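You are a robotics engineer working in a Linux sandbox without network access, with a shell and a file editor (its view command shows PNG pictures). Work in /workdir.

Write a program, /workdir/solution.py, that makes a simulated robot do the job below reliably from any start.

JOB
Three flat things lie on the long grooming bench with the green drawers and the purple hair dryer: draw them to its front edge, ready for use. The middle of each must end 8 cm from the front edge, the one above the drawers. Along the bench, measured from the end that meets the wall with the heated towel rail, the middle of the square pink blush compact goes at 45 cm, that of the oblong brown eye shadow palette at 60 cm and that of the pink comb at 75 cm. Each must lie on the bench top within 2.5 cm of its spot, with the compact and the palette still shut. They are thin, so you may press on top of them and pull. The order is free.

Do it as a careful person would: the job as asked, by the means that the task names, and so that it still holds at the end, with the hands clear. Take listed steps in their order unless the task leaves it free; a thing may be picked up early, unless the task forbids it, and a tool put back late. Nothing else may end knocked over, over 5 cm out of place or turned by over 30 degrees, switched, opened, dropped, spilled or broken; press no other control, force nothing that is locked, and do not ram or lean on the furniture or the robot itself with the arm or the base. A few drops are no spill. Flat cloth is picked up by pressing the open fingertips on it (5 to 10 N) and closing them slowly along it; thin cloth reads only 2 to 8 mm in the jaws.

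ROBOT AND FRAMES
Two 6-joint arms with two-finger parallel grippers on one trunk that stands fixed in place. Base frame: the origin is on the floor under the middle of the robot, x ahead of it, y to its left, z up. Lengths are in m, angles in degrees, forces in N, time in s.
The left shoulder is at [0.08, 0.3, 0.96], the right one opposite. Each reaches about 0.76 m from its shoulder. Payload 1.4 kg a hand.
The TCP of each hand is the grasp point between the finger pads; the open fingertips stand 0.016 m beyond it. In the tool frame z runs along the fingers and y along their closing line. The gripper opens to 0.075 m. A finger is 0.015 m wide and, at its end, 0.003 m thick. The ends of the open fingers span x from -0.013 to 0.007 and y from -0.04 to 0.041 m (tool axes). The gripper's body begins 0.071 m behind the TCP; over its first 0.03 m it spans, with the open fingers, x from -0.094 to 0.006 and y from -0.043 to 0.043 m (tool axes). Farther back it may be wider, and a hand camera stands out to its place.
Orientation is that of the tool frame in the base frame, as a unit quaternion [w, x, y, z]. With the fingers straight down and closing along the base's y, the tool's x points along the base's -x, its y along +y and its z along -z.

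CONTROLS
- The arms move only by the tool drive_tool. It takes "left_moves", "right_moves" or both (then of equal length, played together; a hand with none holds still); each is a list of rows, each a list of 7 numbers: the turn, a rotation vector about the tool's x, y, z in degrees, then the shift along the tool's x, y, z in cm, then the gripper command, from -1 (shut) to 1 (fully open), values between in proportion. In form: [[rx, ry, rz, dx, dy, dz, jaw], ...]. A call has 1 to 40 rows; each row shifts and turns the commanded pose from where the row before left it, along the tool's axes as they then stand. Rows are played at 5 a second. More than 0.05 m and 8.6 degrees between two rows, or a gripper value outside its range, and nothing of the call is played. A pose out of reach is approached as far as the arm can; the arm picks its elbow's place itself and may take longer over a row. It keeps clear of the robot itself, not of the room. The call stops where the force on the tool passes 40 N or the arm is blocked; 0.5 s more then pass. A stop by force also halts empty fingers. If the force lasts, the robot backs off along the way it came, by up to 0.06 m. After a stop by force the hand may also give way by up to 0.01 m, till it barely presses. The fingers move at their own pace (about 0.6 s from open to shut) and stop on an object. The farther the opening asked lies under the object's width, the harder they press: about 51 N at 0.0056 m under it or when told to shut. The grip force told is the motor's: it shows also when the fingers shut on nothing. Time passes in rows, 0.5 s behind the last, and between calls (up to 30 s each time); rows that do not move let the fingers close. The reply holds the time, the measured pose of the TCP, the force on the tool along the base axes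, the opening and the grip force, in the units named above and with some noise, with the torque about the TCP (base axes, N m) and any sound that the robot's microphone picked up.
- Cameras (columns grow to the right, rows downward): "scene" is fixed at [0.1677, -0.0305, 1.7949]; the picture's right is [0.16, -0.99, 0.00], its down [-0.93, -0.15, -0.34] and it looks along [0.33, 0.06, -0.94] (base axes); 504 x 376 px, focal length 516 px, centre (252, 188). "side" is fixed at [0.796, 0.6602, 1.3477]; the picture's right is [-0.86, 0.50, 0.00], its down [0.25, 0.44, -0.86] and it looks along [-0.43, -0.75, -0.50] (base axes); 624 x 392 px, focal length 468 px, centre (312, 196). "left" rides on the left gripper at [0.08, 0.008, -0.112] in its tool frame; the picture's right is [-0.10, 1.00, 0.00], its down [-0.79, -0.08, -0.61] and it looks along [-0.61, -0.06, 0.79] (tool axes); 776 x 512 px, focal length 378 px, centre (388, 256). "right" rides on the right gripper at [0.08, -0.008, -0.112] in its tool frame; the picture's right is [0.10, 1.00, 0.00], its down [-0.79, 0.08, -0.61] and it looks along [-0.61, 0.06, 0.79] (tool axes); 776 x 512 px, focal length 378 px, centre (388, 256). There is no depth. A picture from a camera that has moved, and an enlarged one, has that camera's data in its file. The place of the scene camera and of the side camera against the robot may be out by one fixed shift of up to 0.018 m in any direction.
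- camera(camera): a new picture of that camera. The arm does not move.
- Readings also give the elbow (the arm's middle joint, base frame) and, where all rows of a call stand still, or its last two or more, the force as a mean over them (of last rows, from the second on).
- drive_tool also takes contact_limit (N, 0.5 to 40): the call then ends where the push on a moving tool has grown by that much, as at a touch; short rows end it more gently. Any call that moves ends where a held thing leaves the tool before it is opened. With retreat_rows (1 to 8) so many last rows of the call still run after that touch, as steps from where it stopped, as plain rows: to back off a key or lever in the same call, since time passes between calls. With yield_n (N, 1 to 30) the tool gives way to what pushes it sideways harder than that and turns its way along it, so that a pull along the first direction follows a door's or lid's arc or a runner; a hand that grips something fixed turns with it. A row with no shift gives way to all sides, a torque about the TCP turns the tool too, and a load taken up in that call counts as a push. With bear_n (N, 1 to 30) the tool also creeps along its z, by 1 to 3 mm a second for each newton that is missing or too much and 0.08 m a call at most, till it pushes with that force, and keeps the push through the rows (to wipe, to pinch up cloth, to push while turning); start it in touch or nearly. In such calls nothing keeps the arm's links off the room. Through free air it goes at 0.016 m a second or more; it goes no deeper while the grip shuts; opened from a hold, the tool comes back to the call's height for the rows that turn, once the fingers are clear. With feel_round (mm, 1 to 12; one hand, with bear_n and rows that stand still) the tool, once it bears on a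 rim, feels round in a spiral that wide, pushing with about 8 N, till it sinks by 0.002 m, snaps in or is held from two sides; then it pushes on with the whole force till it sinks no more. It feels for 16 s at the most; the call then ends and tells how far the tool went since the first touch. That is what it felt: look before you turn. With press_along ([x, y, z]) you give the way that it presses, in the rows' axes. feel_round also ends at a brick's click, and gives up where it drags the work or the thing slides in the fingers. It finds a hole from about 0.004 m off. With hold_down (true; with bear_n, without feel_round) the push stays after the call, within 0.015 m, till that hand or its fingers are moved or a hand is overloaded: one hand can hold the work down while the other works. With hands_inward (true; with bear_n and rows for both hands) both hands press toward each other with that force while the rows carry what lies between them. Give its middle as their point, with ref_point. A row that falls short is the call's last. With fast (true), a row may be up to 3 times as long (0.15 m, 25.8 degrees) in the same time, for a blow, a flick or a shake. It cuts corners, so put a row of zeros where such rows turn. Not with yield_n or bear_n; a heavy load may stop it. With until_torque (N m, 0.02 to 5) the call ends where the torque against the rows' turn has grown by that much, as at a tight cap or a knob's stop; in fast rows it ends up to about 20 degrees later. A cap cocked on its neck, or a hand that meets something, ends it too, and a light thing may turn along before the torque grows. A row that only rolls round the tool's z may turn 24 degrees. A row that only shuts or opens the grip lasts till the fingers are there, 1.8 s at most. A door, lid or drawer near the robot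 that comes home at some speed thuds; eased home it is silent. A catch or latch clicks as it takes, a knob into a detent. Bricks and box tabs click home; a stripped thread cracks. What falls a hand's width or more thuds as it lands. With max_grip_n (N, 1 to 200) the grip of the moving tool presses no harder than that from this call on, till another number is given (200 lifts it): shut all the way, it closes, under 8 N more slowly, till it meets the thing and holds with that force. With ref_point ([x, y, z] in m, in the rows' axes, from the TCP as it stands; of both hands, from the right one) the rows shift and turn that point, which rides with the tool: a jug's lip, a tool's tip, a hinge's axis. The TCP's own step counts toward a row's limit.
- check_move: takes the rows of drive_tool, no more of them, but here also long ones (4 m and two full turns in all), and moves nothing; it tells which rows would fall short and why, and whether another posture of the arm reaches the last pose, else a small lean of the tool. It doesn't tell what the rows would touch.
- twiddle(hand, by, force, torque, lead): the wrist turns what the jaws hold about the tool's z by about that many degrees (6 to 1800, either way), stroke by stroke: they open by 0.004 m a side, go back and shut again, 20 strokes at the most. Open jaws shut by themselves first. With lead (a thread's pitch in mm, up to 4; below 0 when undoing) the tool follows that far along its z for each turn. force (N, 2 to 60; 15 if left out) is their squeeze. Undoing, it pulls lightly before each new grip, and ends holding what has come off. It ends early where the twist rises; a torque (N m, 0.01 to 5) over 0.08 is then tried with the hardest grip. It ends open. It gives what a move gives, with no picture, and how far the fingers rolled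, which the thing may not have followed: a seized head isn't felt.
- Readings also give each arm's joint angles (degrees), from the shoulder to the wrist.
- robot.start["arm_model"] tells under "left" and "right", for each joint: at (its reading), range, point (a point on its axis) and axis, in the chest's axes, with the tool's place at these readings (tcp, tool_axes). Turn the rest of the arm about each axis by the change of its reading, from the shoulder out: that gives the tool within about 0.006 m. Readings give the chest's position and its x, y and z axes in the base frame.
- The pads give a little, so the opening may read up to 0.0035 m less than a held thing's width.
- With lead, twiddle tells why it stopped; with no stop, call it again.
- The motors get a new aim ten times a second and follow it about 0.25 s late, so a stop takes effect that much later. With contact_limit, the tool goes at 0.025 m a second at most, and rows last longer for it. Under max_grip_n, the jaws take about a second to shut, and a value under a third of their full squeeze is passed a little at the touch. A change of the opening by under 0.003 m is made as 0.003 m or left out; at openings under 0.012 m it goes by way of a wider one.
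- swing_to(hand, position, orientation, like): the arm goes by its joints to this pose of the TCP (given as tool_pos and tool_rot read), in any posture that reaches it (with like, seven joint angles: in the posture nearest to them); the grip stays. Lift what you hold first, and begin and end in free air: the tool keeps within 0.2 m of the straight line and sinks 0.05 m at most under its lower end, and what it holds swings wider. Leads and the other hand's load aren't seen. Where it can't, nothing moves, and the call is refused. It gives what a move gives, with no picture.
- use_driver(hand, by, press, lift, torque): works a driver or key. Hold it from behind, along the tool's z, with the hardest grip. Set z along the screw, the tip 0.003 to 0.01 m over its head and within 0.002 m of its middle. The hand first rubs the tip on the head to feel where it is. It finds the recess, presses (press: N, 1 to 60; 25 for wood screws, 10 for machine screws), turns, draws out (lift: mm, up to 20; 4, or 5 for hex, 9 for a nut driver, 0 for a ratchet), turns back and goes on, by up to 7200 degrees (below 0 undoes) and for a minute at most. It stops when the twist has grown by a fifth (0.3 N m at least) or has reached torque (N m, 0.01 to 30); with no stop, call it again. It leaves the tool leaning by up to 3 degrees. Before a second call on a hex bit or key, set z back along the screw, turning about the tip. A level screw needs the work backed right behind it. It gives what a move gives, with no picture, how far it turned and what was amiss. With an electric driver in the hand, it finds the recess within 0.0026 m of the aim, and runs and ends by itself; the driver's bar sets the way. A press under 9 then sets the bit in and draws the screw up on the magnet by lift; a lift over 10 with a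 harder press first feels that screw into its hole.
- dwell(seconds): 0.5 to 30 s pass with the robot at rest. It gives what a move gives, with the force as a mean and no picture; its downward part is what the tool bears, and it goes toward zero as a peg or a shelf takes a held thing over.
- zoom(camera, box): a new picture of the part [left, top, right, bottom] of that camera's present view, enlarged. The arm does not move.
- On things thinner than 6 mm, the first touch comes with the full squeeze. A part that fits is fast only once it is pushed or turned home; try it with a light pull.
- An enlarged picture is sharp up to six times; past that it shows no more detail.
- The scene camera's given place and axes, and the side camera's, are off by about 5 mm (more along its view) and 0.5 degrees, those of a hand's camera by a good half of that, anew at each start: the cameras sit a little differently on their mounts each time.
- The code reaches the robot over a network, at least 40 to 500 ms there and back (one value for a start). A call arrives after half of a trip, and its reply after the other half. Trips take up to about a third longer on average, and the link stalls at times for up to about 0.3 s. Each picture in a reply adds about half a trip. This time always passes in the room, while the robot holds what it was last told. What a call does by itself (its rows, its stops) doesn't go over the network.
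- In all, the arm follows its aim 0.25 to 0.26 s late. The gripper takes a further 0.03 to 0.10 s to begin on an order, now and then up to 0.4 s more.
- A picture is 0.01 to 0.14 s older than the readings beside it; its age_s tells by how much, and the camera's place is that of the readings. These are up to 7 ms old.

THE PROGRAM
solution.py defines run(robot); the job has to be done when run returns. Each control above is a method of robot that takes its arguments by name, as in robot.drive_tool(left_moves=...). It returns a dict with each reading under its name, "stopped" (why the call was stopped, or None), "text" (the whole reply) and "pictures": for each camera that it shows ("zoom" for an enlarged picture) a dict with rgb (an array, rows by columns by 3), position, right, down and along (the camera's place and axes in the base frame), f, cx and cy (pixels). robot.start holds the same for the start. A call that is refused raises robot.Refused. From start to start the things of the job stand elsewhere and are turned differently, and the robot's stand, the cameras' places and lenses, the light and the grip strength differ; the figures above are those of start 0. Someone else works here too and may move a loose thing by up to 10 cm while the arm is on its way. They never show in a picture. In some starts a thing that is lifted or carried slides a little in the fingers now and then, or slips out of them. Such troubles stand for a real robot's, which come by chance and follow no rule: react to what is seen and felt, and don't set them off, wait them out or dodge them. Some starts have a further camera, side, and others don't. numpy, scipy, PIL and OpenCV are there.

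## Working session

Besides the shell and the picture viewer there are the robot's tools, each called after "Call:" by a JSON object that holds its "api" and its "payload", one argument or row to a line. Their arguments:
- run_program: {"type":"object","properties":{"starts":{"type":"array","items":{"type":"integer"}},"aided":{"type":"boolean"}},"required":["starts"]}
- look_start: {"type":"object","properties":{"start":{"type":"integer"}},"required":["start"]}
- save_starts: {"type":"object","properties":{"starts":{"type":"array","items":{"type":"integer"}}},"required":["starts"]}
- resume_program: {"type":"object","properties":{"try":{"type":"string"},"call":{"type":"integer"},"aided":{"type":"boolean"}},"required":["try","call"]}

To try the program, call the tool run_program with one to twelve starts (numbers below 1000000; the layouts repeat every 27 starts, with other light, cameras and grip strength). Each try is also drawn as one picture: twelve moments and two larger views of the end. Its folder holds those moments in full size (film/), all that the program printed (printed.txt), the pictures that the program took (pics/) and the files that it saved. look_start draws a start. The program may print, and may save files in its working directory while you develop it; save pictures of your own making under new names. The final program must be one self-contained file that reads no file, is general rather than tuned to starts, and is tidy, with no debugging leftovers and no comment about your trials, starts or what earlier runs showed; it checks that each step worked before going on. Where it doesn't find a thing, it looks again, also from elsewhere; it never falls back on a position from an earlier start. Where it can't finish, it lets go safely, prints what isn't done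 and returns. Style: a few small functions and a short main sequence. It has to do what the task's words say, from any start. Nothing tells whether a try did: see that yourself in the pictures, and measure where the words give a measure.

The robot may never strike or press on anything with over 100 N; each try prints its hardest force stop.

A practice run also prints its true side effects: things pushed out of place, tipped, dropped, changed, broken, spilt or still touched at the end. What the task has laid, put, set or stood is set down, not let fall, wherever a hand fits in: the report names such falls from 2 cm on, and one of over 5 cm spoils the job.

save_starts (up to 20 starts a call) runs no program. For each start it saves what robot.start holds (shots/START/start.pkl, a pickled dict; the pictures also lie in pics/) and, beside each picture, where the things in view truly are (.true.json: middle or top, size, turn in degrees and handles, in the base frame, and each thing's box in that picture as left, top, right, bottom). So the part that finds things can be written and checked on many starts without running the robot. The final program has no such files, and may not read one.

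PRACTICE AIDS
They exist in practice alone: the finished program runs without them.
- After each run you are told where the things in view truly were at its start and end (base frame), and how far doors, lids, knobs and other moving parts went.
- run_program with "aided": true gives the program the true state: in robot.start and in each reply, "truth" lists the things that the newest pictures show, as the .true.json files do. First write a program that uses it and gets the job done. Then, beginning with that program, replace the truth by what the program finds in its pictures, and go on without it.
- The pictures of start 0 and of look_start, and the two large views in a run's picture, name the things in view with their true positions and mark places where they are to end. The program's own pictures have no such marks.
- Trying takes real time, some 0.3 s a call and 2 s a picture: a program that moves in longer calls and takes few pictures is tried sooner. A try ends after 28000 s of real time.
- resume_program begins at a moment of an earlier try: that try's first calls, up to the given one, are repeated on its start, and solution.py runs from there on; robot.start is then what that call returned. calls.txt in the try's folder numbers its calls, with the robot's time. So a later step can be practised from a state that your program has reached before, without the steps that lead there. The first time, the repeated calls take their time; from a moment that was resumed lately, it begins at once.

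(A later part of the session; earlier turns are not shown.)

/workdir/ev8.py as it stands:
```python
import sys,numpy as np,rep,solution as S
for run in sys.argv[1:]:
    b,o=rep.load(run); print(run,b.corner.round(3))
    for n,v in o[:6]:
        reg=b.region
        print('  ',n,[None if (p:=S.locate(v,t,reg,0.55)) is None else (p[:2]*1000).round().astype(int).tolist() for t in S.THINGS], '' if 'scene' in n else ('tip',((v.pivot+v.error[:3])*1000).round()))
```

Call:
{"api": "run_program", "payload": {
  "starts": [1070]
}}

```text
start 1070: the program ran to its end; ended at 128 s after 84 calls; force stops 0; side effects: none; picture: runs/016_start1070/film.png
truly, at the start (base frame, m): blush compact middle [0.566, -0.082, 0.885], turned -157.0 degrees; brown eye shadow palette middle [0.587, 0.07, 0.884], turned -90.0 degrees; pink comb middle [0.539, 0.35, 0.882], turned -180.0 degrees; clips drawer middle [0.595, -0.281, 0.752], slid to 0.0 (shut 0.0, open 0.39); combs drawer middle [0.595, 0.328, 0.752], slid to 0.0 (shut 0.0, open 0.39); outlet tester middle [0.49, -0.561, 0.999], turned -180.0 degrees; blush compact lid middle [0.566, -0.082, 0.894], turned to -0.0 degrees (shut 0.0, open 125.0); brown eye shadow palette lid middle [0.587, 0.07, 0.892], turned to -0.0 degrees (shut 0.0, open 125.0); silver bangle middle [0.71, 0.28, 0.885], turned 180.0 degrees; rollers drawer middle [0.594, -0.281, 0.589], slid to 0.0 (shut 0.0, open 0.39); silver ring with a purple stone middle [0.701, 0.184, 0.887], turned -170.0 degrees; jewelry drawer middle [0.594, 0.328, 0.589], slid to 0.0 (shut 0.0, open 0.39); blue washcloth middle [0.726, -0.266, 0.892], its own corners [[0.796, -0.201, 0.883], [0.787, -0.195, 0.888], [0.781, -0.189, 0.894], [0.794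, -0.211, 0.899]], 28% lying open; ring dish middle [0.705, 0.17, 0.89], turned -180.0 degrees; hair dryer plug middle [0.62, -0.571, 0.992], turned -180.0 degrees; gold ring with a red stone middle [0.709, 0.156, 0.887], turned -10.0 degrees
truly, at the end (base frame, m): blush compact middle [0.483, -0.133, 0.885], turned -157.0 degrees; brown eye shadow palette middle [0.483, 0.015, 0.884], turned -89.0 degrees; pink comb middle [0.483, 0.164, 0.882], turned 179.0 degrees; blush compact lid middle [0.483, -0.133, 0.894], turned to -0.0 degrees (shut 0.0, open 125.0); outlet tester middle [0.49, -0.561, 0.999], turned -180.0 degrees; bench outlet reset button middle [0.482, -0.583, 1.021], slid to -0.0 (shut 0.0, open 0.003); bench outlet test button middle [0.499, -0.583, 1.021], slid to -0.0 (shut 0.0, open 0.003); brown eye shadow palette lid middle [0.483, 0.015, 0.892], turned to -0.0 degrees (shut 0.0, open 125.0)
truly, parts that move: clips drawer slides from 0 (shut) to 390 (open) mm: 0 at the start, 0 to 0 on the way, 0 at the end; combs drawer slides from 0 (shut) to 390 (open) mm: 0 at the start, 0 to 0 on the way, 0 at the end; blush compact lid turns from 0 (shut) to 125 (open) degrees: -0 at the start, -0 to -0 on the way, -0 at the end; brown eye shadow palette lid turns from 0 (shut) to 125 (open) degrees: -0 at the start, -0 to -0 on the way, -0 at the end; rollers drawer slides from 0 (shut) to 390 (open) mm: 0 at the start, 0 to 0 on the way, 0 at the end; jewelry drawer slides from 0 (shut) to 390 (open) mm: 0 at the start, 0 to 0 on the way, 0 at the end; hair dryer switch slides from 0 (shut) to 22 (open) mm: 0 at the start, 0 to 0 on the way, 0 at the end; bench outlet reset button slides from 0 (shut) to 3 (open) mm: -0 at the start, -0 to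 -0 on the way, -0 at the end
Drawing the blush compact with the right hand.
Drawing the eye shadow palette with the left hand.
Drawing the comb with the left hand.
Done: the blush compact lies 0.2 cm from its spot.
Done: the eye shadow palette lies 0.2 cm from its spot.
Done: the comb lies 0.1 cm from its spot.
```

Call:
{"api": "run_program", "payload": {
  "starts": [2015,2031,2062,2099,2120,2171,2203,2236,2262,2295,2325,2374]
}}

```text
start 2015: the program ran to its end; ended at 127 s after 85 calls; force stops 0; side effects: none; picture: runs/017_start2015/film.png
truly, at the start (base frame, m): blush compact middle [0.566, -0.082, 0.885], turned -157.0 degrees; brown eye shadow palette middle [0.587, 0.07, 0.884], turned -90.0 degrees; pink comb middle [0.539, 0.35, 0.882], turned -180.0 degrees; clips drawer middle [0.595, -0.281, 0.752], slid to 0.0 (shut 0.0, open 0.39); combs drawer middle [0.595, 0.328, 0.752], slid to 0.0 (shut 0.0, open 0.39); outlet tester middle [0.49, -0.561, 0.999], turned -180.0 degrees; blush compact lid middle [0.566, -0.082, 0.894], turned to -0.0 degrees (shut 0.0, open 125.0); brown eye shadow palette lid middle [0.587, 0.07, 0.892], turned to -0.0 degrees (shut 0.0, open 125.0); silver bangle middle [0.71, 0.28, 0.885], turned 180.0 degrees; rollers drawer middle [0.594, -0.281, 0.589], slid to 0.0 (shut 0.0, open 0.39); silver ring with a purple stone middle [0.701, 0.184, 0.887], turned -170.0 degrees; jewelry drawer middle [0.594, 0.328, 0.589], slid to 0.0 (shut 0.0, open 0.39); blue washcloth middle [0.726, -0.266, 0.892], its own corners [[0.796, -0.201, 0.883], [0.787, -0.195, 0.888], [0.781, -0.189, 0.894], [0.794, -0.211, 0.899]], 28% lying open; ring dish middle [0.705, 0.17, 0.89], turned -180.0 degrees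; hair dryer plug middle [0.62, -0.571, 0.992], turned -180.0 degrees; gold ring with a red stone middle [0.709, 0.156, 0.887], turned -10.0 degrees
truly, at the end (base frame, m): blush compact middle [0.482, -0.13, 0.885], turned -157.0 degrees; brown eye shadow palette middle [0.483, 0.021, 0.884], turned -90.0 degrees; pink comb middle [0.482, 0.17, 0.882], turned 179.0 degrees; blush compact lid middle [0.482, -0.13, 0.894], turned to -0.0 degrees (shut 0.0, open 125.0); outlet tester middle [0.49, -0.561, 0.999], turned -180.0 degrees; bench outlet reset button middle [0.482, -0.583, 1.021], slid to -0.0 (shut 0.0, open 0.003); bench outlet test button middle [0.499, -0.583, 1.021], slid to -0.0 (shut 0.0, open 0.003); brown eye shadow palette lid middle [0.483, 0.021, 0.892], turned to -0.0 degrees (shut 0.0, open 125.0)
truly, parts that move: clips drawer slides from 0 (shut) to 390 (open) mm: 0 at the start, 0 to 0 on the way, 0 at the end; combs drawer slides from 0 (shut) to 390 (open) mm: 0 at the start, 0 to 0 on the way, 0 at the end; blush compact lid turns from 0 (shut) to 125 (open) degrees: -0 at the start, -0 to -0 on the way, -0 at the end; brown eye shadow palette lid turns from 0 (shut) to 125 (open) degrees: -0 at the start, -0 to -0 on the way, -0 at the end; rollers drawer slides from 0 (shut) to 390 (open) mm: 0 at the start, 0 to 0 on the way, 0 at the end; jewelry drawer slides from 0 (shut) to 390 (open) mm: 0 at the start, 0 to 0 on the way, 0 at the end; hair dryer switch slides from 0 (shut) to 22 (open) mm: 0 at the start, 0 to 0 on the way, 0 at the end; bench outlet reset button slides from 0 (shut) to 3 (open) mm: -0 at the start, -0 to -0 on the way, -0 at the end
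Drawing the blush compact with the right hand.
Drawing the eye shadow palette with the left hand.
Drawing the comb with the left hand.
Done: the blush compact lies 0.0 cm from its spot.
Done: the eye shadow palette lies 0.1 cm from its spot.
Done: the comb lies 0.3 cm from its spot.

start 2031: the program ran to its end; ended at 126 s after 86 calls; force stops 0; side effects: none; picture: runs/017_start2031/film.png
truly, at the start (base frame, m): blush compact middle [0.609, -0.044, 0.885], turned 7.0 degrees; brown eye shadow palette middle [0.6, 0.119, 0.884], turned -90.0 degrees; pink comb middle [0.552, 0.263, 0.882], turned -180.0 degrees; clips drawer middle [0.595, -0.281, 0.752], slid to 0.0 (shut 0.0, open 0.39); combs drawer middle [0.595, 0.328, 0.752], slid to 0.0 (shut 0.0, open 0.39); outlet tester middle [0.49, -0.561, 0.999], turned -180.0 degrees; brown eye shadow palette lid middle [0.6, 0.119, 0.892], turned to -0.0 degrees (shut 0.0, open 125.0); blush compact lid middle [0.609, -0.044, 0.894], turned to -0.0 degrees (shut 0.0, open 125.0); silver bangle middle [0.71, 0.28, 0.885], turned 180.0 degrees; silver ring with a purple stone middle [0.701, 0.184, 0.887], turned -170.0 degrees; rollers drawer middle [0.594, -0.281, 0.589], slid to 0.0 (shut 0.0, open 0.39); jewelry drawer middle [0.594, 0.328, 0.589], slid to 0.0 (shut 0.0, open 0.39); ring dish middle [0.705, 0.17, 0.89], turned -180.0 degrees; blue washcloth middle [0.726, -0.266, 0.892], its own corners [[0.796, -0.201, 0.883], [0.787, -0.195, 0.888], [0.781, -0.189, 0.894], [0.794, -0.211, 0.899]], 28% lying open; gold ring with a red stone middle [0.709, 0.156, 0.887], turned -10.0 degrees; hair dryer plug middle [0.62, -0.571, 0.992], turned -180.0 degrees
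truly, at the end (base frame, m): blush compact middle [0.482, -0.135, 0.885], turned 7.0 degrees; brown eye shadow palette middle [0.483, 0.016, 0.884], turned -89.0 degrees; pink comb middle [0.483, 0.164, 0.882], turned 180.0 degrees; blush compact lid middle [0.482, -0.135, 0.894], turned to -0.0 degrees (shut 0.0, open 125.0); outlet tester middle [0.49, -0.561, 0.999], turned -180.0 degrees; bench outlet reset button middle [0.482, -0.583, 1.021], slid to -0.0 (shut 0.0, open 0.003); bench outlet test button middle [0.499, -0.583, 1.021], slid to -0.0 (shut 0.0, open 0.003); brown eye shadow palette lid middle [0.483, 0.016, 0.892], turned to -0.0 degrees (shut 0.0, open 125.0)
truly, parts that move: clips drawer slides from 0 (shut) to 390 (open) mm: 0 at the start, 0 to 0 on the way, 0 at the end; combs drawer slides from 0 (shut) to 390 (open) mm: 0 at the start, 0 to 0 on the way, 0 at the end; brown eye shadow palette lid turns from 0 (shut) to 125 (open) degrees: -0 at the start, -0 to -0 on the way, -0 at the end; blush compact lid turns from 0 (shut) to 125 (open) degrees: -0 at the start, -0 to -0 on the way, -0 at the end; rollers drawer slides from 0 (shut) to 390 (open) mm: 0 at the start, 0 to 0 on the way, 0 at the end; jewelry drawer slides from 0 (shut) to 390 (open) mm: 0 at the start, 0 to 0 on the way, 0 at the end; hair dryer switch slides from 0 (shut) to 22 (open) mm: 0 at the start, 0 to 0 on the way, 0 at the end; bench outlet reset button slides from 0 (shut) to 3 (open) mm: -0 at the start, -0 to -0 on the way, -0 at the end
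Drawing the blush compact with the right hand.
Drawing the eye shadow palette with the left hand.
Drawing the comb with the left hand.
Done: the blush compact lies 0.1 cm from its spot.
Done: the eye shadow palette lies 0.2 cm from its spot.
Done: the comb lies 0.1 cm from its spot.

start 2062: the program ran to its end; ended at 126 s after 85 calls; force stops 0; side effects: none; picture: runs/017_start2062/film.png
truly, at the start (base frame, m): blush compact middle [0.573, -0.167, 0.885], turned 118.0 degrees; brown eye shadow palette middle [0.594, -0.031, 0.884], turned -90.0 degrees; pink comb middle [0.55, 0.228, 0.882], turned -180.0 degrees; blush compact lid middle [0.573, -0.167, 0.894], turned to -0.0 degrees (shut 0.0, open 125.0); combs drawer middle [0.595, 0.228, 0.752], slid to 0.0 (shut 0.0, open 0.39); clips drawer middle [0.595, -0.381, 0.752], slid to 0.0 (shut 0.0, open 0.39); brown eye shadow palette lid middle [0.594, -0.031, 0.892], turned to -0.0 degrees (shut 0.0, open 125.0); blue toothbrush middle [0.69, 0.399, 0.887], turned -92.0 degrees; hot roller middle [0.7, -0.22, 0.91], turned -180.0 degrees; hot roller middle [0.7, -0.17, 0.91], turned -180.0 degrees; jewelry drawer middle [0.594, 0.228, 0.589], slid to 0.0 (shut 0.0, open 0.39); rollers drawer middle [0.594, -0.381, 0.589], slid to 0.0 (shut 0.0, open 0.39); silver bangle middle [0.71, 0.18, 0.885], turned 180.0 degrees; blue washcloth middle [0.726, -0.366, 0.892], its own corners [[0.796, -0.301, 0.883], [0.787, -0.295, 0.888], [0.781, -0.289, 0.894], [0.794, -0.311, 0.899]], 28% lying open; outlet tester middle [0.49, -0.661, 0.999], turned -180.0 degrees; hot roller middle [0.7, -0.12, 0.91], turned -180.0 degrees
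truly, at the end (base frame, m): blush compact middle [0.482, -0.236, 0.885], turned 118.0 degrees; brown eye shadow palette middle [0.482, -0.085, 0.884], turned -90.0 degrees; pink comb middle [0.483, 0.059, 0.882], turned -180.0 degrees; blush compact lid middle [0.482, -0.236, 0.894], turned to -0.0 degrees (shut 0.0, open 125.0); brown eye shadow palette lid middle [0.482, -0.085, 0.892], turned to -0.0 degrees (shut 0.0, open 125.0)
truly, parts that move: blush compact lid turns from 0 (shut) to 125 (open) degrees: -0 at the start, -0 to -0 on the way, -0 at the end; combs drawer slides from 0 (shut) to 390 (open) mm: 0 at the start, 0 to 0 on the way, 0 at the end; clips drawer slides from 0 (shut) to 390 (open) mm: 0 at the start, 0 to 0 on the way, 0 at the end; brown eye shadow palette lid turns from 0 (shut) to 125 (open) degrees: -0 at the start, -0 to -0 on the way, -0 at the end; jewelry drawer slides from 0 (shut) to 390 (open) mm: 0 at the start, 0 to 0 on the way, 0 at the end; rollers drawer slides from 0 (shut) to 390 (open) mm: 0 at the start, 0 to 0 on the way, 0 at the end; bench outlet reset button slides from 0 (shut) to 3 (open) mm: -0 at the start, -0 to -0 on the way, -0 at the end; bench outlet test button slides from 0 (shut) to 3 (open) mm: -0 at the start, -0 to -0 on the way, -0 at the end
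Drawing the blush compact with the right hand.
Drawing the eye shadow palette with the right hand.
Drawing the comb with the left hand.
Done: the blush compact lies 0.2 cm from its spot.
Done: the eye shadow palette lies 0.3 cm from its spot.
Done: the comb lies 0.3 cm from its spot.

start 2099: the program ran to its end; ended at 132 s after 86 calls; force stops 0; side effects: none; picture: runs/017_start2099/film.png
truly, at the start (base frame, m): blush compact middle [0.542, -0.243, 0.885], turned 89.0 degrees; brown eye shadow palette middle [0.555, 0.011, 0.884], turned -90.0 degrees; pink comb middle [0.519, 0.213, 0.882], turned -180.0 degrees; blush compact lid middle [0.542, -0.243, 0.894], turned to -0.0 degrees (shut 0.0, open 125.0); combs drawer middle [0.545, 0.228, 0.752], slid to 0.0 (shut 0.0, open 0.39); clips drawer middle [0.545, -0.381, 0.752], slid to 0.0 (shut 0.0, open 0.39); blue toothbrush middle [0.64, 0.399, 0.887], turned -92.0 degrees; hot roller middle [0.65, -0.22, 0.91], turned -180.0 degrees; hot roller middle [0.65, -0.17, 0.91], turned -180.0 degrees; silver bangle middle [0.66, 0.18, 0.885], turned 180.0 degrees; blue washcloth middle [0.676, -0.366, 0.892], its own corners [[0.746, -0.301, 0.883], [0.737, -0.295, 0.888], [0.731, -0.289, 0.894], [0.744, -0.311, 0.899]], 28% lying open; brown eye shadow palette lid middle [0.555, 0.011, 0.892], turned to -0.0 degrees (shut 0.0, open 125.0); jewelry drawer middle [0.544, 0.228, 0.589], slid to 0.0 (shut 0.0, open 0.39); rollers drawer middle [0.544, -0.381, 0.589], slid to 0.0 (shut 0.0, open 0.39); hot roller middle [0.65, -0.12, 0.91], turned -180.0 degrees; black comb middle [0.685, 0.41, 0.882], turned -87.0 degrees
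truly, at the end (base frame, m): blush compact middle [0.431, -0.235, 0.885], turned 89.0 degrees; brown eye shadow palette middle [0.432, -0.084, 0.884], turned -90.0 degrees; pink comb middle [0.432, 0.065, 0.882], turned 179.0 degrees; blush compact lid middle [0.431, -0.235, 0.894], turned to -0.0 degrees (shut 0.0, open 125.0); brown eye shadow palette lid middle [0.432, -0.084, 0.892], turned to -0.0 degrees (shut 0.0, open 125.0); outlet tester middle [0.44, -0.661, 0.999], turned -180.0 degrees
truly, parts that move: blush compact lid turns from 0 (shut) to 125 (open) degrees: -0 at the start, -0 to -0 on the way, -0 at the end; combs drawer slides from 0 (shut) to 390 (open) mm: 0 at the start, 0 to 0 on the way, 0 at the end; clips drawer slides from 0 (shut) to 390 (open) mm: 0 at the start, 0 to 0 on the way, 0 at the end; brown eye shadow palette lid turns from 0 (shut) to 125 (open) degrees: -0 at the start, -0 to -0 on the way, -0 at the end; jewelry drawer slides from 0 (shut) to 390 (open) mm: 0 at the start, 0 to 0 on the way, 0 at the end; rollers drawer slides from 0 (shut) to 390 (open) mm: 0 at the start, 0 to 0 on the way, 0 at the end; bench outlet reset button slides from 0 (shut) to 3 (open) mm: -0 at the start, -0 to -0 on the way, -0 at the end; bench outlet test button slides from 0 (shut) to 3 (open) mm: -0 at the start, -0 to -0 on the way, -0 at the end
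Drawing the blush compact with the right hand.
Drawing the eye shadow palette with the left hand.
Drawing the comb with the left hand.
Done: the blush compact lies 0.1 cm from its spot.
Done: the eye shadow palette lies 0.0 cm from its spot.
Done: the comb lies 0.1 cm from its spot.

start 2120: the program ran to its end; ended at 126 s after 85 calls; force stops 0; side effects: none; picture: runs/017_start2120/film.png
truly, at the start (base frame, m): blush compact middle [0.516, -0.226, 0.885], turned 85.0 degrees; grooming bench top [0.65, 0.532, 0.88], turned -180.0 degrees; brown eye shadow palette middle [0.536, -0.005, 0.884], turned -90.0 degrees; pink comb middle [0.514, 0.225, 0.882], turned -180.0 degrees; blush compact lid middle [0.516, -0.226, 0.894], turned to -0.0 degrees (shut 0.0, open 125.0); combs drawer middle [0.545, 0.228, 0.752], slid to 0.0 (shut 0.0, open 0.39); clips drawer middle [0.545, -0.381, 0.752], slid to 0.0 (shut 0.0, open 0.39); blue toothbrush middle [0.64, 0.399, 0.887], turned -92.0 degrees; hot roller middle [0.65, -0.22, 0.91], turned -180.0 degrees; hot roller middle [0.65, -0.17, 0.91], turned -180.0 degrees; silver bangle middle [0.66, 0.18, 0.885], turned 180.0 degrees; brown eye shadow palette lid middle [0.536, -0.005, 0.892], turned to -0.0 degrees (shut 0.0, open 125.0); blue washcloth middle [0.676, -0.366, 0.892], its own corners [[0.746, -0.301, 0.883], [0.737, -0.295, 0.888], [0.731, -0.289, 0.894], [0.744, -0.311, 0.899]], 28% lying open; jewelry drawer middle [0.544, 0.228, 0.589], slid to 0.0 (shut 0.0, open 0.39); rollers drawer middle [0.544, -0.381, 0.589], slid to 0.0 (shut 0.0, open 0.39); hot roller middle [0.65, -0.12, 0.91], turned -180.0 degrees
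truly, at the end (base frame, m): blush compact middle [0.435, -0.231, 0.885], turned 85.0 degrees; grooming bench top [0.65, 0.532, 0.88], turned -180.0 degrees; brown eye shadow palette middle [0.434, -0.079, 0.884], turned -91.0 degrees; pink comb middle [0.432, 0.068, 0.882], turned 180.0 degrees; blush compact lid middle [0.435, -0.231, 0.894], turned to -0.0 degrees (shut 0.0, open 125.0); brown eye shadow palette lid middle [0.434, -0.079, 0.892], turned to -0.0 degrees (shut 0.0, open 125.0)
truly, parts that move: blush compact lid turns from 0 (shut) to 125 (open) degrees: -0 at the start, -0 to -0 on the way, -0 at the end; combs drawer slides from 0 (shut) to 390 (open) mm: 0 at the start, 0 to 0 on the way, 0 at the end; clips drawer slides from 0 (shut) to 390 (open) mm: 0 at the start, 0 to 0 on the way, 0 at the end; brown eye shadow palette lid turns from 0 (shut) to 125 (open) degrees: -0 at the start, -0 to -0 on the way, -0 at the end; jewelry drawer slides from 0 (shut) to 390 (open) mm: 0 at the start, 0 to 0 on the way, 0 at the end; rollers drawer slides from 0 (shut) to 390 (open) mm: 0 at the start, 0 to 0 on the way, 0 at the end; bench outlet test button slides from 0 (shut) to 3 (open) mm: -0 at the start, -0 to -0 on the way, -0 at the end; hair dryer switch slides from 0 (shut) to 22 (open) mm: 0 at the start, 0 to 0 on the way, 0 at the end
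Drawing the blush compact with the right hand.
Drawing the eye shadow palette with the right hand.
Drawing the comb with the left hand.
Done: the blush compact lies 0.2 cm from its spot.
Done: the eye shadow palette lies 0.2 cm from its spot.
Done: the comb lies 0.1 cm from its spot.

start 2171: the program ran to its end; ended at 126 s after 86 calls; force stops 0; side effects: none; picture: runs/017_start2171/film.png
truly, at the start (base frame, m): blush compact middle [0.606, -0.072, 0.885], turned 118.0 degrees; brown eye shadow palette middle [0.598, 0.054, 0.884], turned -90.0 degrees; pink comb middle [0.524, 0.349, 0.882], turned -180.0 degrees; clips drawer middle [0.595, -0.281, 0.752], slid to 0.0 (shut 0.0, open 0.39); combs drawer middle [0.595, 0.328, 0.752], slid to 0.0 (shut 0.0, open 0.39); outlet tester middle [0.49, -0.561, 0.999], turned -180.0 degrees; blush compact lid middle [0.606, -0.072, 0.894], turned to -0.0 degrees (shut 0.0, open 125.0); brown eye shadow palette lid middle [0.598, 0.054, 0.892], turned to -0.0 degrees (shut 0.0, open 125.0); silver bangle middle [0.71, 0.28, 0.885], turned 180.0 degrees; silver ring with a purple stone middle [0.701, 0.184, 0.887], turned -170.0 degrees; rollers drawer middle [0.594, -0.281, 0.589], slid to 0.0 (shut 0.0, open 0.39); jewelry drawer middle [0.594, 0.328, 0.589], slid to 0.0 (shut 0.0, open 0.39); blue washcloth middle [0.726, -0.266, 0.892], its own corners [[0.796, -0.201, 0.883], [0.787, -0.195, 0.888], [0.781, -0.189, 0.894], [0.794, -0.211, 0.899]], 28% lying open; ring dish middle [0.705, 0.17, 0.89], turned -180.0 degrees; gold ring with a red stone middle [0.709, 0.156, 0.887], turned -10.0 degrees; hair dryer plug middle [0.62, -0.571, 0.992], turned -180.0 degrees
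truly, at the end (base frame, m): blush compact middle [0.482, -0.135, 0.885], turned 117.0 degrees; brown eye shadow palette middle [0.481, 0.013, 0.884], turned -88.0 degrees; pink comb middle [0.483, 0.16, 0.882], turned 180.0 degrees; blush compact lid middle [0.482, -0.135, 0.894], turned to -0.0 degrees (shut 0.0, open 125.0); outlet tester middle [0.49, -0.561, 0.999], turned -180.0 degrees; bench outlet reset button middle [0.482, -0.583, 1.021], slid to -0.0 (shut 0.0, open 0.003); bench outlet test button middle [0.499, -0.583, 1.021], slid to -0.0 (shut 0.0, open 0.003); brown eye shadow palette lid middle [0.481, 0.013, 0.892], turned to -0.0 degrees (shut 0.0, open 125.0)
truly, parts that move: clips drawer slides from 0 (shut) to 390 (open) mm: 0 at the start, 0 to 0 on the way, 0 at the end; combs drawer slides from 0 (shut) to 390 (open) mm: 0 at the start, 0 to 0 on the way, 0 at the end; blush compact lid turns from 0 (shut) to 125 (open) degrees: -0 at the start, -0 to -0 on the way, -0 at the end; brown eye shadow palette lid turns from 0 (shut) to 125 (open) degrees: -0 at the start, -0 to -0 on the way, -0 at the end; rollers drawer slides from 0 (shut) to 390 (open) mm: 0 at the start, 0 to 0 on the way, 0 at the end; jewelry drawer slides from 0 (shut) to 390 (open) mm: 0 at the start, 0 to 0 on the way, 0 at the end; hair dryer switch slides from 0 (shut) to 22 (open) mm: 0 at the start, 0 to 0 on the way, 0 at the end; bench outlet reset button slides from 0 (shut) to 3 (open) mm: -0 at the start, -0 to -0 on the way, -0 at the end
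Drawing the comb with the left hand.
Drawing the blush compact with the right hand.
Drawing the eye shadow palette with the left hand.
Done: the blush compact lies 0.1 cm from its spot.
Done: the eye shadow palette lies 0.1 cm from its spot.
Done: the comb lies 0.2 cm from its spot.

start 2203: the program ran to its end; ended at 134 s after 90 calls; force stops 0; side effects: none; picture: runs/017_start2203/film.png
truly, at the start (base frame, m): blush compact middle [0.533, -0.081, 0.885], turned -56.0 degrees; brown eye shadow palette middle [0.529, 0.043, 0.884], turned -90.0 degrees; pink comb middle [0.487, 0.351, 0.882], turned -180.0 degrees; clips drawer middle [0.545, -0.281, 0.752], slid to 0.0 (shut 0.0, open 0.39); combs drawer middle [0.545, 0.328, 0.752], slid to 0.0 (shut 0.0, open 0.39); outlet tester middle [0.44, -0.561, 0.999], turned -180.0 degrees; blush compact lid middle [0.533, -0.081, 0.894], turned to -0.0 degrees (shut 0.0, open 125.0); brown eye shadow palette lid middle [0.529, 0.043, 0.892], turned to -0.0 degrees (shut 0.0, open 125.0); silver bangle middle [0.66, 0.28, 0.885], turned 180.0 degrees; silver ring with a purple stone middle [0.651, 0.184, 0.887], turned -170.0 degrees; blue washcloth middle [0.676, -0.266, 0.892], its own corners [[0.746, -0.201, 0.883], [0.737, -0.195, 0.888], [0.731, -0.189, 0.894], [0.744, -0.211, 0.899]], 28% lying open; ring dish middle [0.655, 0.17, 0.89], turned -180.0 degrees; rollers drawer middle [0.544, -0.281, 0.589], slid to 0.0 (shut 0.0, open 0.39); jewelry drawer middle [0.544, 0.328, 0.589], slid to 0.0 (shut 0.0, open 0.39); gold ring with a red stone middle [0.659, 0.156, 0.887], turned -10.0 degrees; hot roller middle [0.65, -0.12, 0.91], turned -180.0 degrees
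truly, at the end (base frame, m): blush compact middle [0.433, -0.132, 0.885], turned -56.0 degrees; brown eye shadow palette middle [0.434, 0.018, 0.884], turned -90.0 degrees; pink comb middle [0.433, 0.169, 0.882], turned -179.0 degrees; blush compact lid middle [0.433, -0.132, 0.894], turned to -0.0 degrees (shut 0.0, open 125.0); outlet tester middle [0.44, -0.561, 0.999], turned -180.0 degrees; bench outlet reset button middle [0.432, -0.583, 1.021], slid to -0.0 (shut 0.0, open 0.003); bench outlet test button middle [0.449, -0.583, 1.021], slid to -0.0 (shut 0.0, open 0.003); brown eye shadow palette lid middle [0.434, 0.018, 0.892], turned to -0.0 degrees (shut 0.0, open 125.0); hair dryer plug middle [0.57, -0.571, 0.992], turned -180.0 degrees
truly, parts that move: clips drawer slides from 0 (shut) to 390 (open) mm: 0 at the start, 0 to 0 on the way, 0 at the end; combs drawer slides from 0 (shut) to 390 (open) mm: 0 at the start, 0 to 0 on the way, 0 at the end; blush compact lid turns from 0 (shut) to 125 (open) degrees: -0 at the start, -0 to -0 on the way, -0 at the end; brown eye shadow palette lid turns from 0 (shut) to 125 (open) degrees: -0 at the start, -0 to -0 on the way, -0 at the end; rollers drawer slides from 0 (shut) to 390 (open) mm: 0 at the start, 0 to 0 on the way, 0 at the end; jewelry drawer slides from 0 (shut) to 390 (open) mm: 0 at the start, 0 to 0 on the way, 0 at the end; hair dryer switch slides from 0 (shut) to 22 (open) mm: 0 at the start, 0 to 0 on the way, 0 at the end; bench outlet reset button slides from 0 (shut) to 3 (open) mm: -0 at the start, -0 to -0 on the way, -0 at the end
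Drawing the comb with the left hand.
Letting go: the comb has moved
Drawing the comb with the left hand.
Drawing the eye shadow palette with the left hand.
Drawing the blush compact with the right hand.
Done: the blush compact lies 0.1 cm from its spot.
Done: the eye shadow palette lies 0.1 cm from its spot.
Done: the comb lies 0.1 cm from its spot.

start 2236: the program ran to its end; ended at 158 s after 94 calls; force stops 0; side effects: none; picture: runs/017_start2236/film.png
truly, at the start (base frame, m): blush compact middle [0.561, -0.116, 0.885], turned 147.0 degrees; brown eye shadow palette middle [0.556, 0.098, 0.884], turned -90.0 degrees; pink comb middle [0.494, 0.345, 0.882], turned -180.0 degrees; clips drawer middle [0.545, -0.281, 0.752], slid to 0.0 (shut 0.0, open 0.39); combs drawer middle [0.545, 0.328, 0.752], slid to 0.0 (shut 0.0, open 0.39); blush compact lid middle [0.561, -0.116, 0.894], turned to -0.0 degrees (shut 0.0, open 125.0); outlet tester middle [0.44, -0.561, 0.999], turned -180.0 degrees; brown eye shadow palette lid middle [0.556, 0.098, 0.892], turned to -0.0 degrees (shut 0.0, open 125.0); silver bangle middle [0.66, 0.28, 0.885], turned 180.0 degrees; silver ring with a purple stone middle [0.651, 0.184, 0.887], turned -170.0 degrees; blue washcloth middle [0.676, -0.266, 0.892], its own corners [[0.746, -0.201, 0.883], [0.737, -0.195, 0.888], [0.731, -0.189, 0.894], [0.744, -0.211, 0.899]], 28% lying open; ring dish middle [0.655, 0.17, 0.89], turned -180.0 degrees; rollers drawer middle [0.544, -0.281, 0.589], slid to 0.0 (shut 0.0, open 0.39); jewelry drawer middle [0.544, 0.328, 0.589], slid to 0.0 (shut 0.0, open 0.39); gold ring with a red stone middle [0.659, 0.156, 0.887], turned -10.0 degrees; hot roller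 middle [0.65, -0.12, 0.91], turned -180.0 degrees
truly, at the end (base frame, m): blush compact middle [0.434, -0.135, 0.885], turned 147.0 degrees; brown eye shadow palette middle [0.434, 0.013, 0.884], turned -90.0 degrees; pink comb middle [0.433, 0.163, 0.882], turned -179.0 degrees; blush compact lid middle [0.434, -0.135, 0.894], turned to -0.0 degrees (shut 0.0, open 125.0); outlet tester middle [0.44, -0.561, 0.999], turned -180.0 degrees; bench outlet reset button middle [0.432, -0.583, 1.021], slid to -0.0 (shut 0.0, open 0.003); bench outlet test button middle [0.449, -0.583, 1.021], slid to -0.0 (shut 0.0, open 0.003); brown eye shadow palette lid middle [0.434, 0.013, 0.892], turned to -0.0 degrees (shut 0.0, open 125.0)
truly, parts that move: clips drawer slides from 0 (shut) to 390 (open) mm: 0 at the start, 0 to 0 on the way, 0 at the end; combs drawer slides from 0 (shut) to 390 (open) mm: 0 at the start, 0 to 0 on the way, 0 at the end; blush compact lid turns from 0 (shut) to 125 (open) degrees: -0 at the start, -0 to -0 on the way, -0 at the end; brown eye shadow palette lid turns from 0 (shut) to 125 (open) degrees: -0 at the start, -0 to -0 on the way, -0 at the end; rollers drawer slides from 0 (shut) to 390 (open) mm: 0 at the start, 0 to 0 on the way, 0 at the end; jewelry drawer slides from 0 (shut) to 390 (open) mm: 0 at the start, 0 to 0 on the way, 0 at the end; hair dryer switch slides from 0 (shut) to 22 (open) mm: 0 at the start, 0 to 0 on the way, 0 at the end; bench outlet reset button slides from 0 (shut) to 3 (open) mm: -0 at the start, -0 to -0 on the way, -0 at the end
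Drawing the blush compact with the right hand.
Letting go: the blush compact is not seen under the hand
Drawing the blush compact with the right hand.
Drawing the eye shadow palette with the left hand.
Drawing the comb with the left hand.
Done: the blush compact lies 0.3 cm from its spot.
Done: the eye shadow palette lies 0.2 cm from its spot.
Done: the comb lies 0.1 cm from its spot.

start 2262: the program ran to its end; ended at 143 s after 83 calls; force stops 0; side effects: none; picture: runs/017_start2262/film.png
truly, at the start (base frame, m): blush compact middle [0.61, -0.125, 0.885], turned -141.0 degrees; brown eye shadow palette middle [0.579, 0.066, 0.884], turned -90.0 degrees; pink comb middle [0.549, 0.227, 0.882], turned -180.0 degrees; clips drawer middle [0.595, -0.331, 0.752], slid to 0.0 (shut 0.0, open 0.39); combs drawer middle [0.595, 0.278, 0.752], slid to 0.0 (shut 0.0, open 0.39); blush compact lid middle [0.61, -0.125, 0.894], turned to -0.0 degrees (shut 0.0, open 125.0); brown eye shadow palette lid middle [0.579, 0.066, 0.892], turned to -0.0 degrees (shut 0.0, open 125.0); outlet tester middle [0.49, -0.611, 0.999], turned -180.0 degrees; rollers drawer middle [0.594, -0.331, 0.589], slid to 0.0 (shut 0.0, open 0.39); silver bangle middle [0.71, 0.23, 0.885], turned 180.0 degrees; hot roller middle [0.7, -0.17, 0.91], turned -180.0 degrees; blue toothbrush middle [0.69, 0.449, 0.887], turned -92.0 degrees; blue washcloth middle [0.726, -0.316, 0.892], its own corners [[0.796, -0.251, 0.883], [0.787, -0.245, 0.888], [0.781, -0.239, 0.894], [0.794, -0.261, 0.899]], 28% lying open; jewelry drawer middle [0.594, 0.278, 0.589], slid to 0.0 (shut 0.0, open 0.39); silver ring with a purple stone middle [0.701, 0.134, 0.887], turned -170.0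 degrees; hot roller middle [0.7, -0.12, 0.91], turned -180.0 degrees
truly, at the end (base frame, m): blush compact middle [0.485, -0.178, 0.885], turned -141.0 degrees; brown eye shadow palette middle [0.483, -0.028, 0.884], turned -89.0 degrees; pink comb middle [0.483, 0.121, 0.882], turned -180.0 degrees; blush compact lid middle [0.485, -0.178, 0.894], turned to -0.0 degrees (shut 0.0, open 125.0); brown eye shadow palette lid middle [0.483, -0.028, 0.892], turned to -0.0 degrees (shut 0.0, open 125.0); outlet tester middle [0.49, -0.611, 0.999], turned -180.0 degrees; bench outlet reset button middle [0.482, -0.633, 1.021], slid to -0.0 (shut 0.0, open 0.003); bench outlet test button middle [0.499, -0.633, 1.021], slid to -0.0 (shut 0.0, open 0.003)
truly, parts that move: clips drawer slides from 0 (shut) to 390 (open) mm: 0 at the start, 0 to 0 on the way, 0 at the end; combs drawer slides from 0 (shut) to 390 (open) mm: 0 at the start, 0 to 0 on the way, 0 at the end; blush compact lid turns from 0 (shut) to 125 (open) degrees: -0 at the start, -0 to -0 on the way, -0 at the end; brown eye shadow palette lid turns from 0 (shut) to 125 (open) degrees: -0 at the start, -0 to -0 on the way, -0 at the end; rollers drawer slides from 0 (shut) to 390 (open) mm: 0 at the start, 0 to 0 on the way, 0 at the end; jewelry drawer slides from 0 (shut) to 390 (open) mm: 0 at the start, 0 to 0 on the way, 0 at the end; bench outlet reset button slides from 0 (shut) to 3 (open) mm: -0 at the start, -0 to -0 on the way, -0 at the end; bench outlet test button slides from 0 (shut) to 3 (open) mm: -0 at the start, -0 to -0 on the way, -0 at the end
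Drawing the blush compact with the right hand.
Drawing the eye shadow palette with the left hand.
Drawing the comb with the left hand.
Done: the blush compact lies 0.4 cm from its spot.
Done: the eye shadow palette lies 0.1 cm from its spot.
Done: the comb lies 0.2 cm from its spot.

start 2295: the program ran to its end; ended at 147 s after 85 calls; force stops 0; side effects: none; picture: runs/017_start2295/film.png
truly, at the start (base frame, m): blush compact middle [0.618, -0.067, 0.885], turned -121.0 degrees; grooming bench top [0.7, 0.632, 0.88], turned -180.0 degrees; brown eye shadow palette middle [0.583, 0.116, 0.884], turned -90.0 degrees; pink comb middle [0.575, 0.267, 0.882], turned -180.0 degrees; clips drawer middle [0.595, -0.281, 0.752], slid to 0.0 (shut 0.0, open 0.39); combs drawer middle [0.595, 0.328, 0.752], slid to 0.0 (shut 0.0, open 0.39); brown eye shadow palette lid middle [0.583, 0.116, 0.892], turned to -0.0 degrees (shut 0.0, open 125.0); outlet tester middle [0.49, -0.561, 0.999], turned -180.0 degrees; blush compact lid middle [0.618, -0.067, 0.894], turned to -0.0 degrees (shut 0.0, open 125.0); silver bangle middle [0.71, 0.28, 0.885], turned 180.0 degrees; rollers drawer middle [0.594, -0.281, 0.589], slid to 0.0 (shut 0.0, open 0.39); silver ring with a purple stone middle [0.701, 0.184, 0.887], turned -170.0 degrees; blue washcloth middle [0.726, -0.266, 0.892], its own corners [[0.796, -0.201, 0.883], [0.787, -0.195, 0.888], [0.781, -0.189, 0.894], [0.794, -0.211, 0.899]], 28% lying open; ring dish middle [0.705, 0.17, 0.89], turned -180.0 degrees; jewelry drawer middle [0.594, 0.328, 0.589], slid to 0.0 (shut 0.0, open 0.39); hair dryer plug middle [0.62, -0.571, 0.992], turned -180.0 degrees
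truly, at the end (base frame, m): blush compact middle [0.482, -0.133, 0.885], turned -121.0 degrees; brown eye shadow palette middle [0.482, 0.013, 0.884], turned -90.0 degrees; pink comb middle [0.484, 0.161, 0.882], turned 180.0 degrees; blush compact lid middle [0.482, -0.133, 0.894], turned to -0.0 degrees (shut 0.0, open 125.0); outlet tester middle [0.49, -0.561, 0.999], turned -180.0 degrees; bench outlet reset button middle [0.482, -0.583, 1.021], slid to -0.0 (shut 0.0, open 0.003); bench outlet test button middle [0.499, -0.583, 1.021], slid to -0.0 (shut 0.0, open 0.003); brown eye shadow palette lid middle [0.482, 0.013, 0.892], turned to -0.0 degrees (shut 0.0, open 125.0)
truly, parts that move: clips drawer slides from 0 (shut) to 390 (open) mm: 0 at the start, 0 to 0 on the way, 0 at the end; combs drawer slides from 0 (shut) to 390 (open) mm: 0 at the start, 0 to 0 on the way, 0 at the end; brown eye shadow palette lid turns from 0 (shut) to 125 (open) degrees: -0 at the start, -0 to -0 on the way, -0 at the end; blush compact lid turns from 0 (shut) to 125 (open) degrees: -0 at the start, -0 to -0 on the way, -0 at the end; rollers drawer slides from 0 (shut) to 390 (open) mm: 0 at the start, 0 to 0 on the way, 0 at the end; jewelry drawer slides from 0 (shut) to 390 (open) mm: 0 at the start, 0 to 0 on the way, 0 at the end; hair dryer switch slides from 0 (shut) to 22 (open) mm: 0 at the start, 0 to 0 on the way, 0 at the end; bench outlet reset button slides from 0 (shut) to 3 (open) mm: -0 at the start, -0 to -0 on the way, -0 at the end
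Drawing the blush compact with the right hand.
Drawing the eye shadow palette with the left hand.
Drawing the comb with the left hand.
Done: the blush compact lies 0.0 cm from its spot.
Done: the eye shadow palette lies 0.3 cm from its spot.
Done: the comb lies 0.3 cm from its spot.

start 2325: the program ran to its end; ended at 118 s after 80 calls; force stops 0; side effects: none; picture: runs/017_start2325/film.png
truly, at the start (base frame, m): blush compact middle [0.589, -0.181, 0.885], turned 101.0 degrees; brown eye shadow palette middle [0.607, 0.044, 0.884], turned -90.0 degrees; pink comb middle [0.541, 0.27, 0.882], turned -180.0 degrees; blush compact lid middle [0.589, -0.181, 0.894], turned to -0.0 degrees (shut 0.0, open 125.0); clips drawer middle [0.595, -0.281, 0.752], slid to 0.0 (shut 0.0, open 0.39); combs drawer middle [0.595, 0.328, 0.752], slid to 0.0 (shut 0.0, open 0.39); outlet tester middle [0.49, -0.561, 0.999], turned -180.0 degrees; brown eye shadow palette lid middle [0.607, 0.044, 0.892], turned to -0.0 degrees (shut 0.0, open 125.0); silver bangle middle [0.71, 0.28, 0.885], turned 180.0 degrees; silver ring with a purple stone middle [0.701, 0.184, 0.887], turned -170.0 degrees; rollers drawer middle [0.594, -0.281, 0.589], slid to 0.0 (shut 0.0, open 0.39); jewelry drawer middle [0.594, 0.328, 0.589], slid to 0.0 (shut 0.0, open 0.39); blue washcloth middle [0.726, -0.266, 0.892], its own corners [[0.796, -0.201, 0.883], [0.787, -0.195, 0.888], [0.781, -0.189, 0.894], [0.794, -0.211, 0.899]], 28% lying open; ring dish middle [0.705, 0.17, 0.89], turned -180.0 degrees; gold ring with a red stone middle [0.709, 0.156, 0.887], turned -10.0 degrees; hair dryer plug middle [0.62, -0.571, 0.992], turned -180.0 degrees
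truly, at the end (base frame, m): blush compact middle [0.483, -0.129, 0.885], turned 101.0 degrees; brown eye shadow palette middle [0.484, 0.022, 0.884], turned -89.0 degrees; pink comb middle [0.484, 0.173, 0.882], turned -180.0 degrees; blush compact lid middle [0.483, -0.129, 0.894], turned to -0.0 degrees (shut 0.0, open 125.0); outlet tester middle [0.49, -0.561, 0.999], turned -180.0 degrees; bench outlet reset button middle [0.482, -0.583, 1.021], slid to -0.0 (shut 0.0, open 0.003); bench outlet test button middle [0.499, -0.583, 1.021], slid to -0.0 (shut 0.0, open 0.003); brown eye shadow palette lid middle [0.484, 0.022, 0.892], turned to -0.0 degrees (shut 0.0, open 125.0)
truly, parts that move: blush compact lid turns from 0 (shut) to 125 (open) degrees: -0 at the start, -0 to -0 on the way, -0 at the end; clips drawer slides from 0 (shut) to 390 (open) mm: 0 at the start, 0 to 0 on the way, 0 at the end; combs drawer slides from 0 (shut) to 390 (open) mm: 0 at the start, 0 to 0 on the way, 0 at the end; brown eye shadow palette lid turns from 0 (shut) to 125 (open) degrees: -0 at the start, -0 to -0 on the way, -0 at the end; rollers drawer slides from 0 (shut) to 390 (open) mm: 0 at the start, 0 to 0 on the way, 0 at the end; jewelry drawer slides from 0 (shut) to 390 (open) mm: 0 at the start, 0 to 0 on the way, 0 at the end; hair dryer switch slides from 0 (shut) to 22 (open) mm: 0 at the start, 0 to 0 on the way, 0 at the end; bench outlet reset button slides from 0 (shut) to 3 (open) mm: -0 at the start, -0 to -0 on the way, -0 at the end
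Drawing the blush compact with the right hand.
Drawing the eye shadow palette with the left hand.
Drawing the comb with the left hand.
Done: the blush compact lies 0.1 cm from its spot.
Done: the eye shadow palette lies 0.2 cm from its spot.
Done: the comb lies 0.1 cm from its spot.

start 2374: the program ran to its end; ended at 148 s after 90 calls; force stops 0; side effects: none; picture: runs/017_start2374/film.png
truly, at the start (base frame, m): blush compact middle [0.516, -0.168, 0.885], turned -78.0 degrees; grooming bench top [0.65, 0.532, 0.88], turned -180.0 degrees; brown eye shadow palette middle [0.549, 0.025, 0.884], turned -90.0 degrees; pink comb middle [0.481, 0.135, 0.882], turned -180.0 degrees; blush compact lid middle [0.516, -0.168, 0.894], turned to -0.0 degrees (shut 0.0, open 125.0); clips drawer middle [0.545, -0.381, 0.752], slid to 0.0 (shut 0.0, open 0.39); combs drawer middle [0.545, 0.228, 0.752], slid to 0.0 (shut 0.0, open 0.39); blue toothbrush middle [0.64, 0.399, 0.887], turned -92.0 degrees; hot roller middle [0.65, -0.22, 0.91], turned -180.0 degrees; hot roller middle [0.65, -0.17, 0.91], turned -180.0 degrees; brown eye shadow palette lid middle [0.549, 0.025, 0.892], turned to -0.0 degrees (shut 0.0, open 125.0); blue washcloth middle [0.676, -0.366, 0.892], its own corners [[0.746, -0.301, 0.883], [0.737, -0.295, 0.888], [0.731, -0.289, 0.894], [0.744, -0.311, 0.899]], 28% lying open; silver bangle middle [0.66, 0.18, 0.885], turned 180.0 degrees; rollers drawer middle [0.544, -0.381, 0.589], slid to 0.0 (shut 0.0, open 0.39); hot roller middle [0.65, -0.12, 0.91], turned -180.0 degrees; jewelry drawer middle [0.544, 0.228, 0.589], slid to 0.0 (shut 0.0, open 0.39)
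truly, at the end (base frame, m): blush compact middle [0.435, -0.225, 0.885], turned -79.0 degrees; brown eye shadow palette middle [0.433, -0.078, 0.884], turned -90.0 degrees; pink comb middle [0.436, 0.071, 0.882], turned -180.0 degrees; blush compact lid middle [0.435, -0.225, 0.894], turned to -0.0 degrees (shut 0.0, open 125.0); brown eye shadow palette lid middle [0.433, -0.078, 0.892], turned to -0.0 degrees (shut 0.0, open 125.0); outlet tester middle [0.44, -0.661, 0.999], turned -180.0 degrees
truly, parts that move: blush compact lid turns from 0 (shut) to 125 (open) degrees: -0 at the start, -0 to -0 on the way, -0 at the end; clips drawer slides from 0 (shut) to 390 (open) mm: 0 at the start, 0 to 0 on the way, 0 at the end; combs drawer slides from 0 (shut) to 390 (open) mm: 0 at the start, 0 to 0 on the way, 0 at the end; brown eye shadow palette lid turns from 0 (shut) to 125 (open) degrees: -0 at the start, -0 to -0 on the way, -0 at the end; rollers drawer slides from 0 (shut) to 390 (open) mm: 0 at the start, 0 to 0 on the way, 0 at the end; jewelry drawer slides from 0 (shut) to 390 (open) mm: 0 at the start, 0 to 0 on the way, 0 at the end; hair dryer switch slides from 0 (shut) to 22 (open) mm: 0 at the start, 0 to 0 on the way, 0 at the end; bench outlet test button slides from 0 (shut) to 3 (open) mm: -0 at the start, -0 to -0 on the way, -0 at the end
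Drawing the blush compact with the right hand.
Letting go: the blush compact has moved
Drawing the blush compact with the right hand.
Drawing the eye shadow palette with the left hand.
Drawing the comb with the left hand.
Done: the blush compact lies 0.4 cm from its spot.
Done: the eye shadow palette lies 0.1 cm from its spot.
Done: the comb lies 0.3 cm from its spot.
```

```bash
cd /workdir && md5sum solution.py final2.py && wc -l solution.py && ls runs | tail -20 && python3 ev8.py runs/017_start2203 runs/017_start2236 runs/017_start2374 2>&1 | tail -60
```

```text
3ce89e997972892841c2a8b58dc94f66  solution.py
3ce89e997972892841c2a8b58dc94f66  final2.py
556 solution.py
015_start1156
015_start1184
015_start1212
015_start1241
015_start1248
015_start1289
015_start1296
016_start1070
017_start2015
017_start2031
017_start2062
017_start2099
017_start2120
017_start2171
017_start2203
017_start2236
017_start2262
017_start2295
017_start2325
017_start2374
runs/017_start2203 [ 0.35  -0.579]
   024_scene.png [[533, -79], [529, 45], [487, 355]] 
   028_left.png [None, None, [487, 355]] ('tip', array([488., 353., 929.]))
   030_left.png [None, None, None] ('tip', array([487., 353., 905.]))
   034_scene.png [[533, -79], [529, 44], [471, 263]] 
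   038_left.png [None, None, [470, 263]] ('tip', array([470., 259., 929.]))
   040_left.png [None, None, [470, 264]] ('tip', array([469., 265., 904.]))
runs/017_start2236 [ 0.362 -0.59 ]
   024_scene.png [[567, -118], [561, 97], [497, 344]] 
   028_right.png [None, None, None] ('tip', array([ 567., -129.,  937.]))
   032_scene.png [[576, -33], [561, 97], [497, 344]] 
   036_right.png [[576, -34], None, None] ('tip', array([558., -41., 940.]))
   038_right.png [[577, -34], None, None] ('tip', array([565., -38., 920.]))
   042_right.png [[580, -32], None, None] ('tip', array([567., -38., 901.]))
runs/017_start2374 [ 0.338 -0.678]
   024_scene.png [[509, -170], [543, 21], [476, 132]] 
   028_right.png [[508, -171], [542, 19], None] ('tip', array([ 498., -155.,  941.]))
   030_right.png [[551, -215], None, [707, -107]] ('tip', array([ 508., -172.,  917.]))
   034_scene.png [[556, -218], [543, 22], [476, 132]] 
   038_right.png [[556, -219], None, None] ('tip', array([ 555., -219.,  944.]))
   040_right.png [[556, -220], None, None] ('tip', array([ 557., -219.,  916.]))
```

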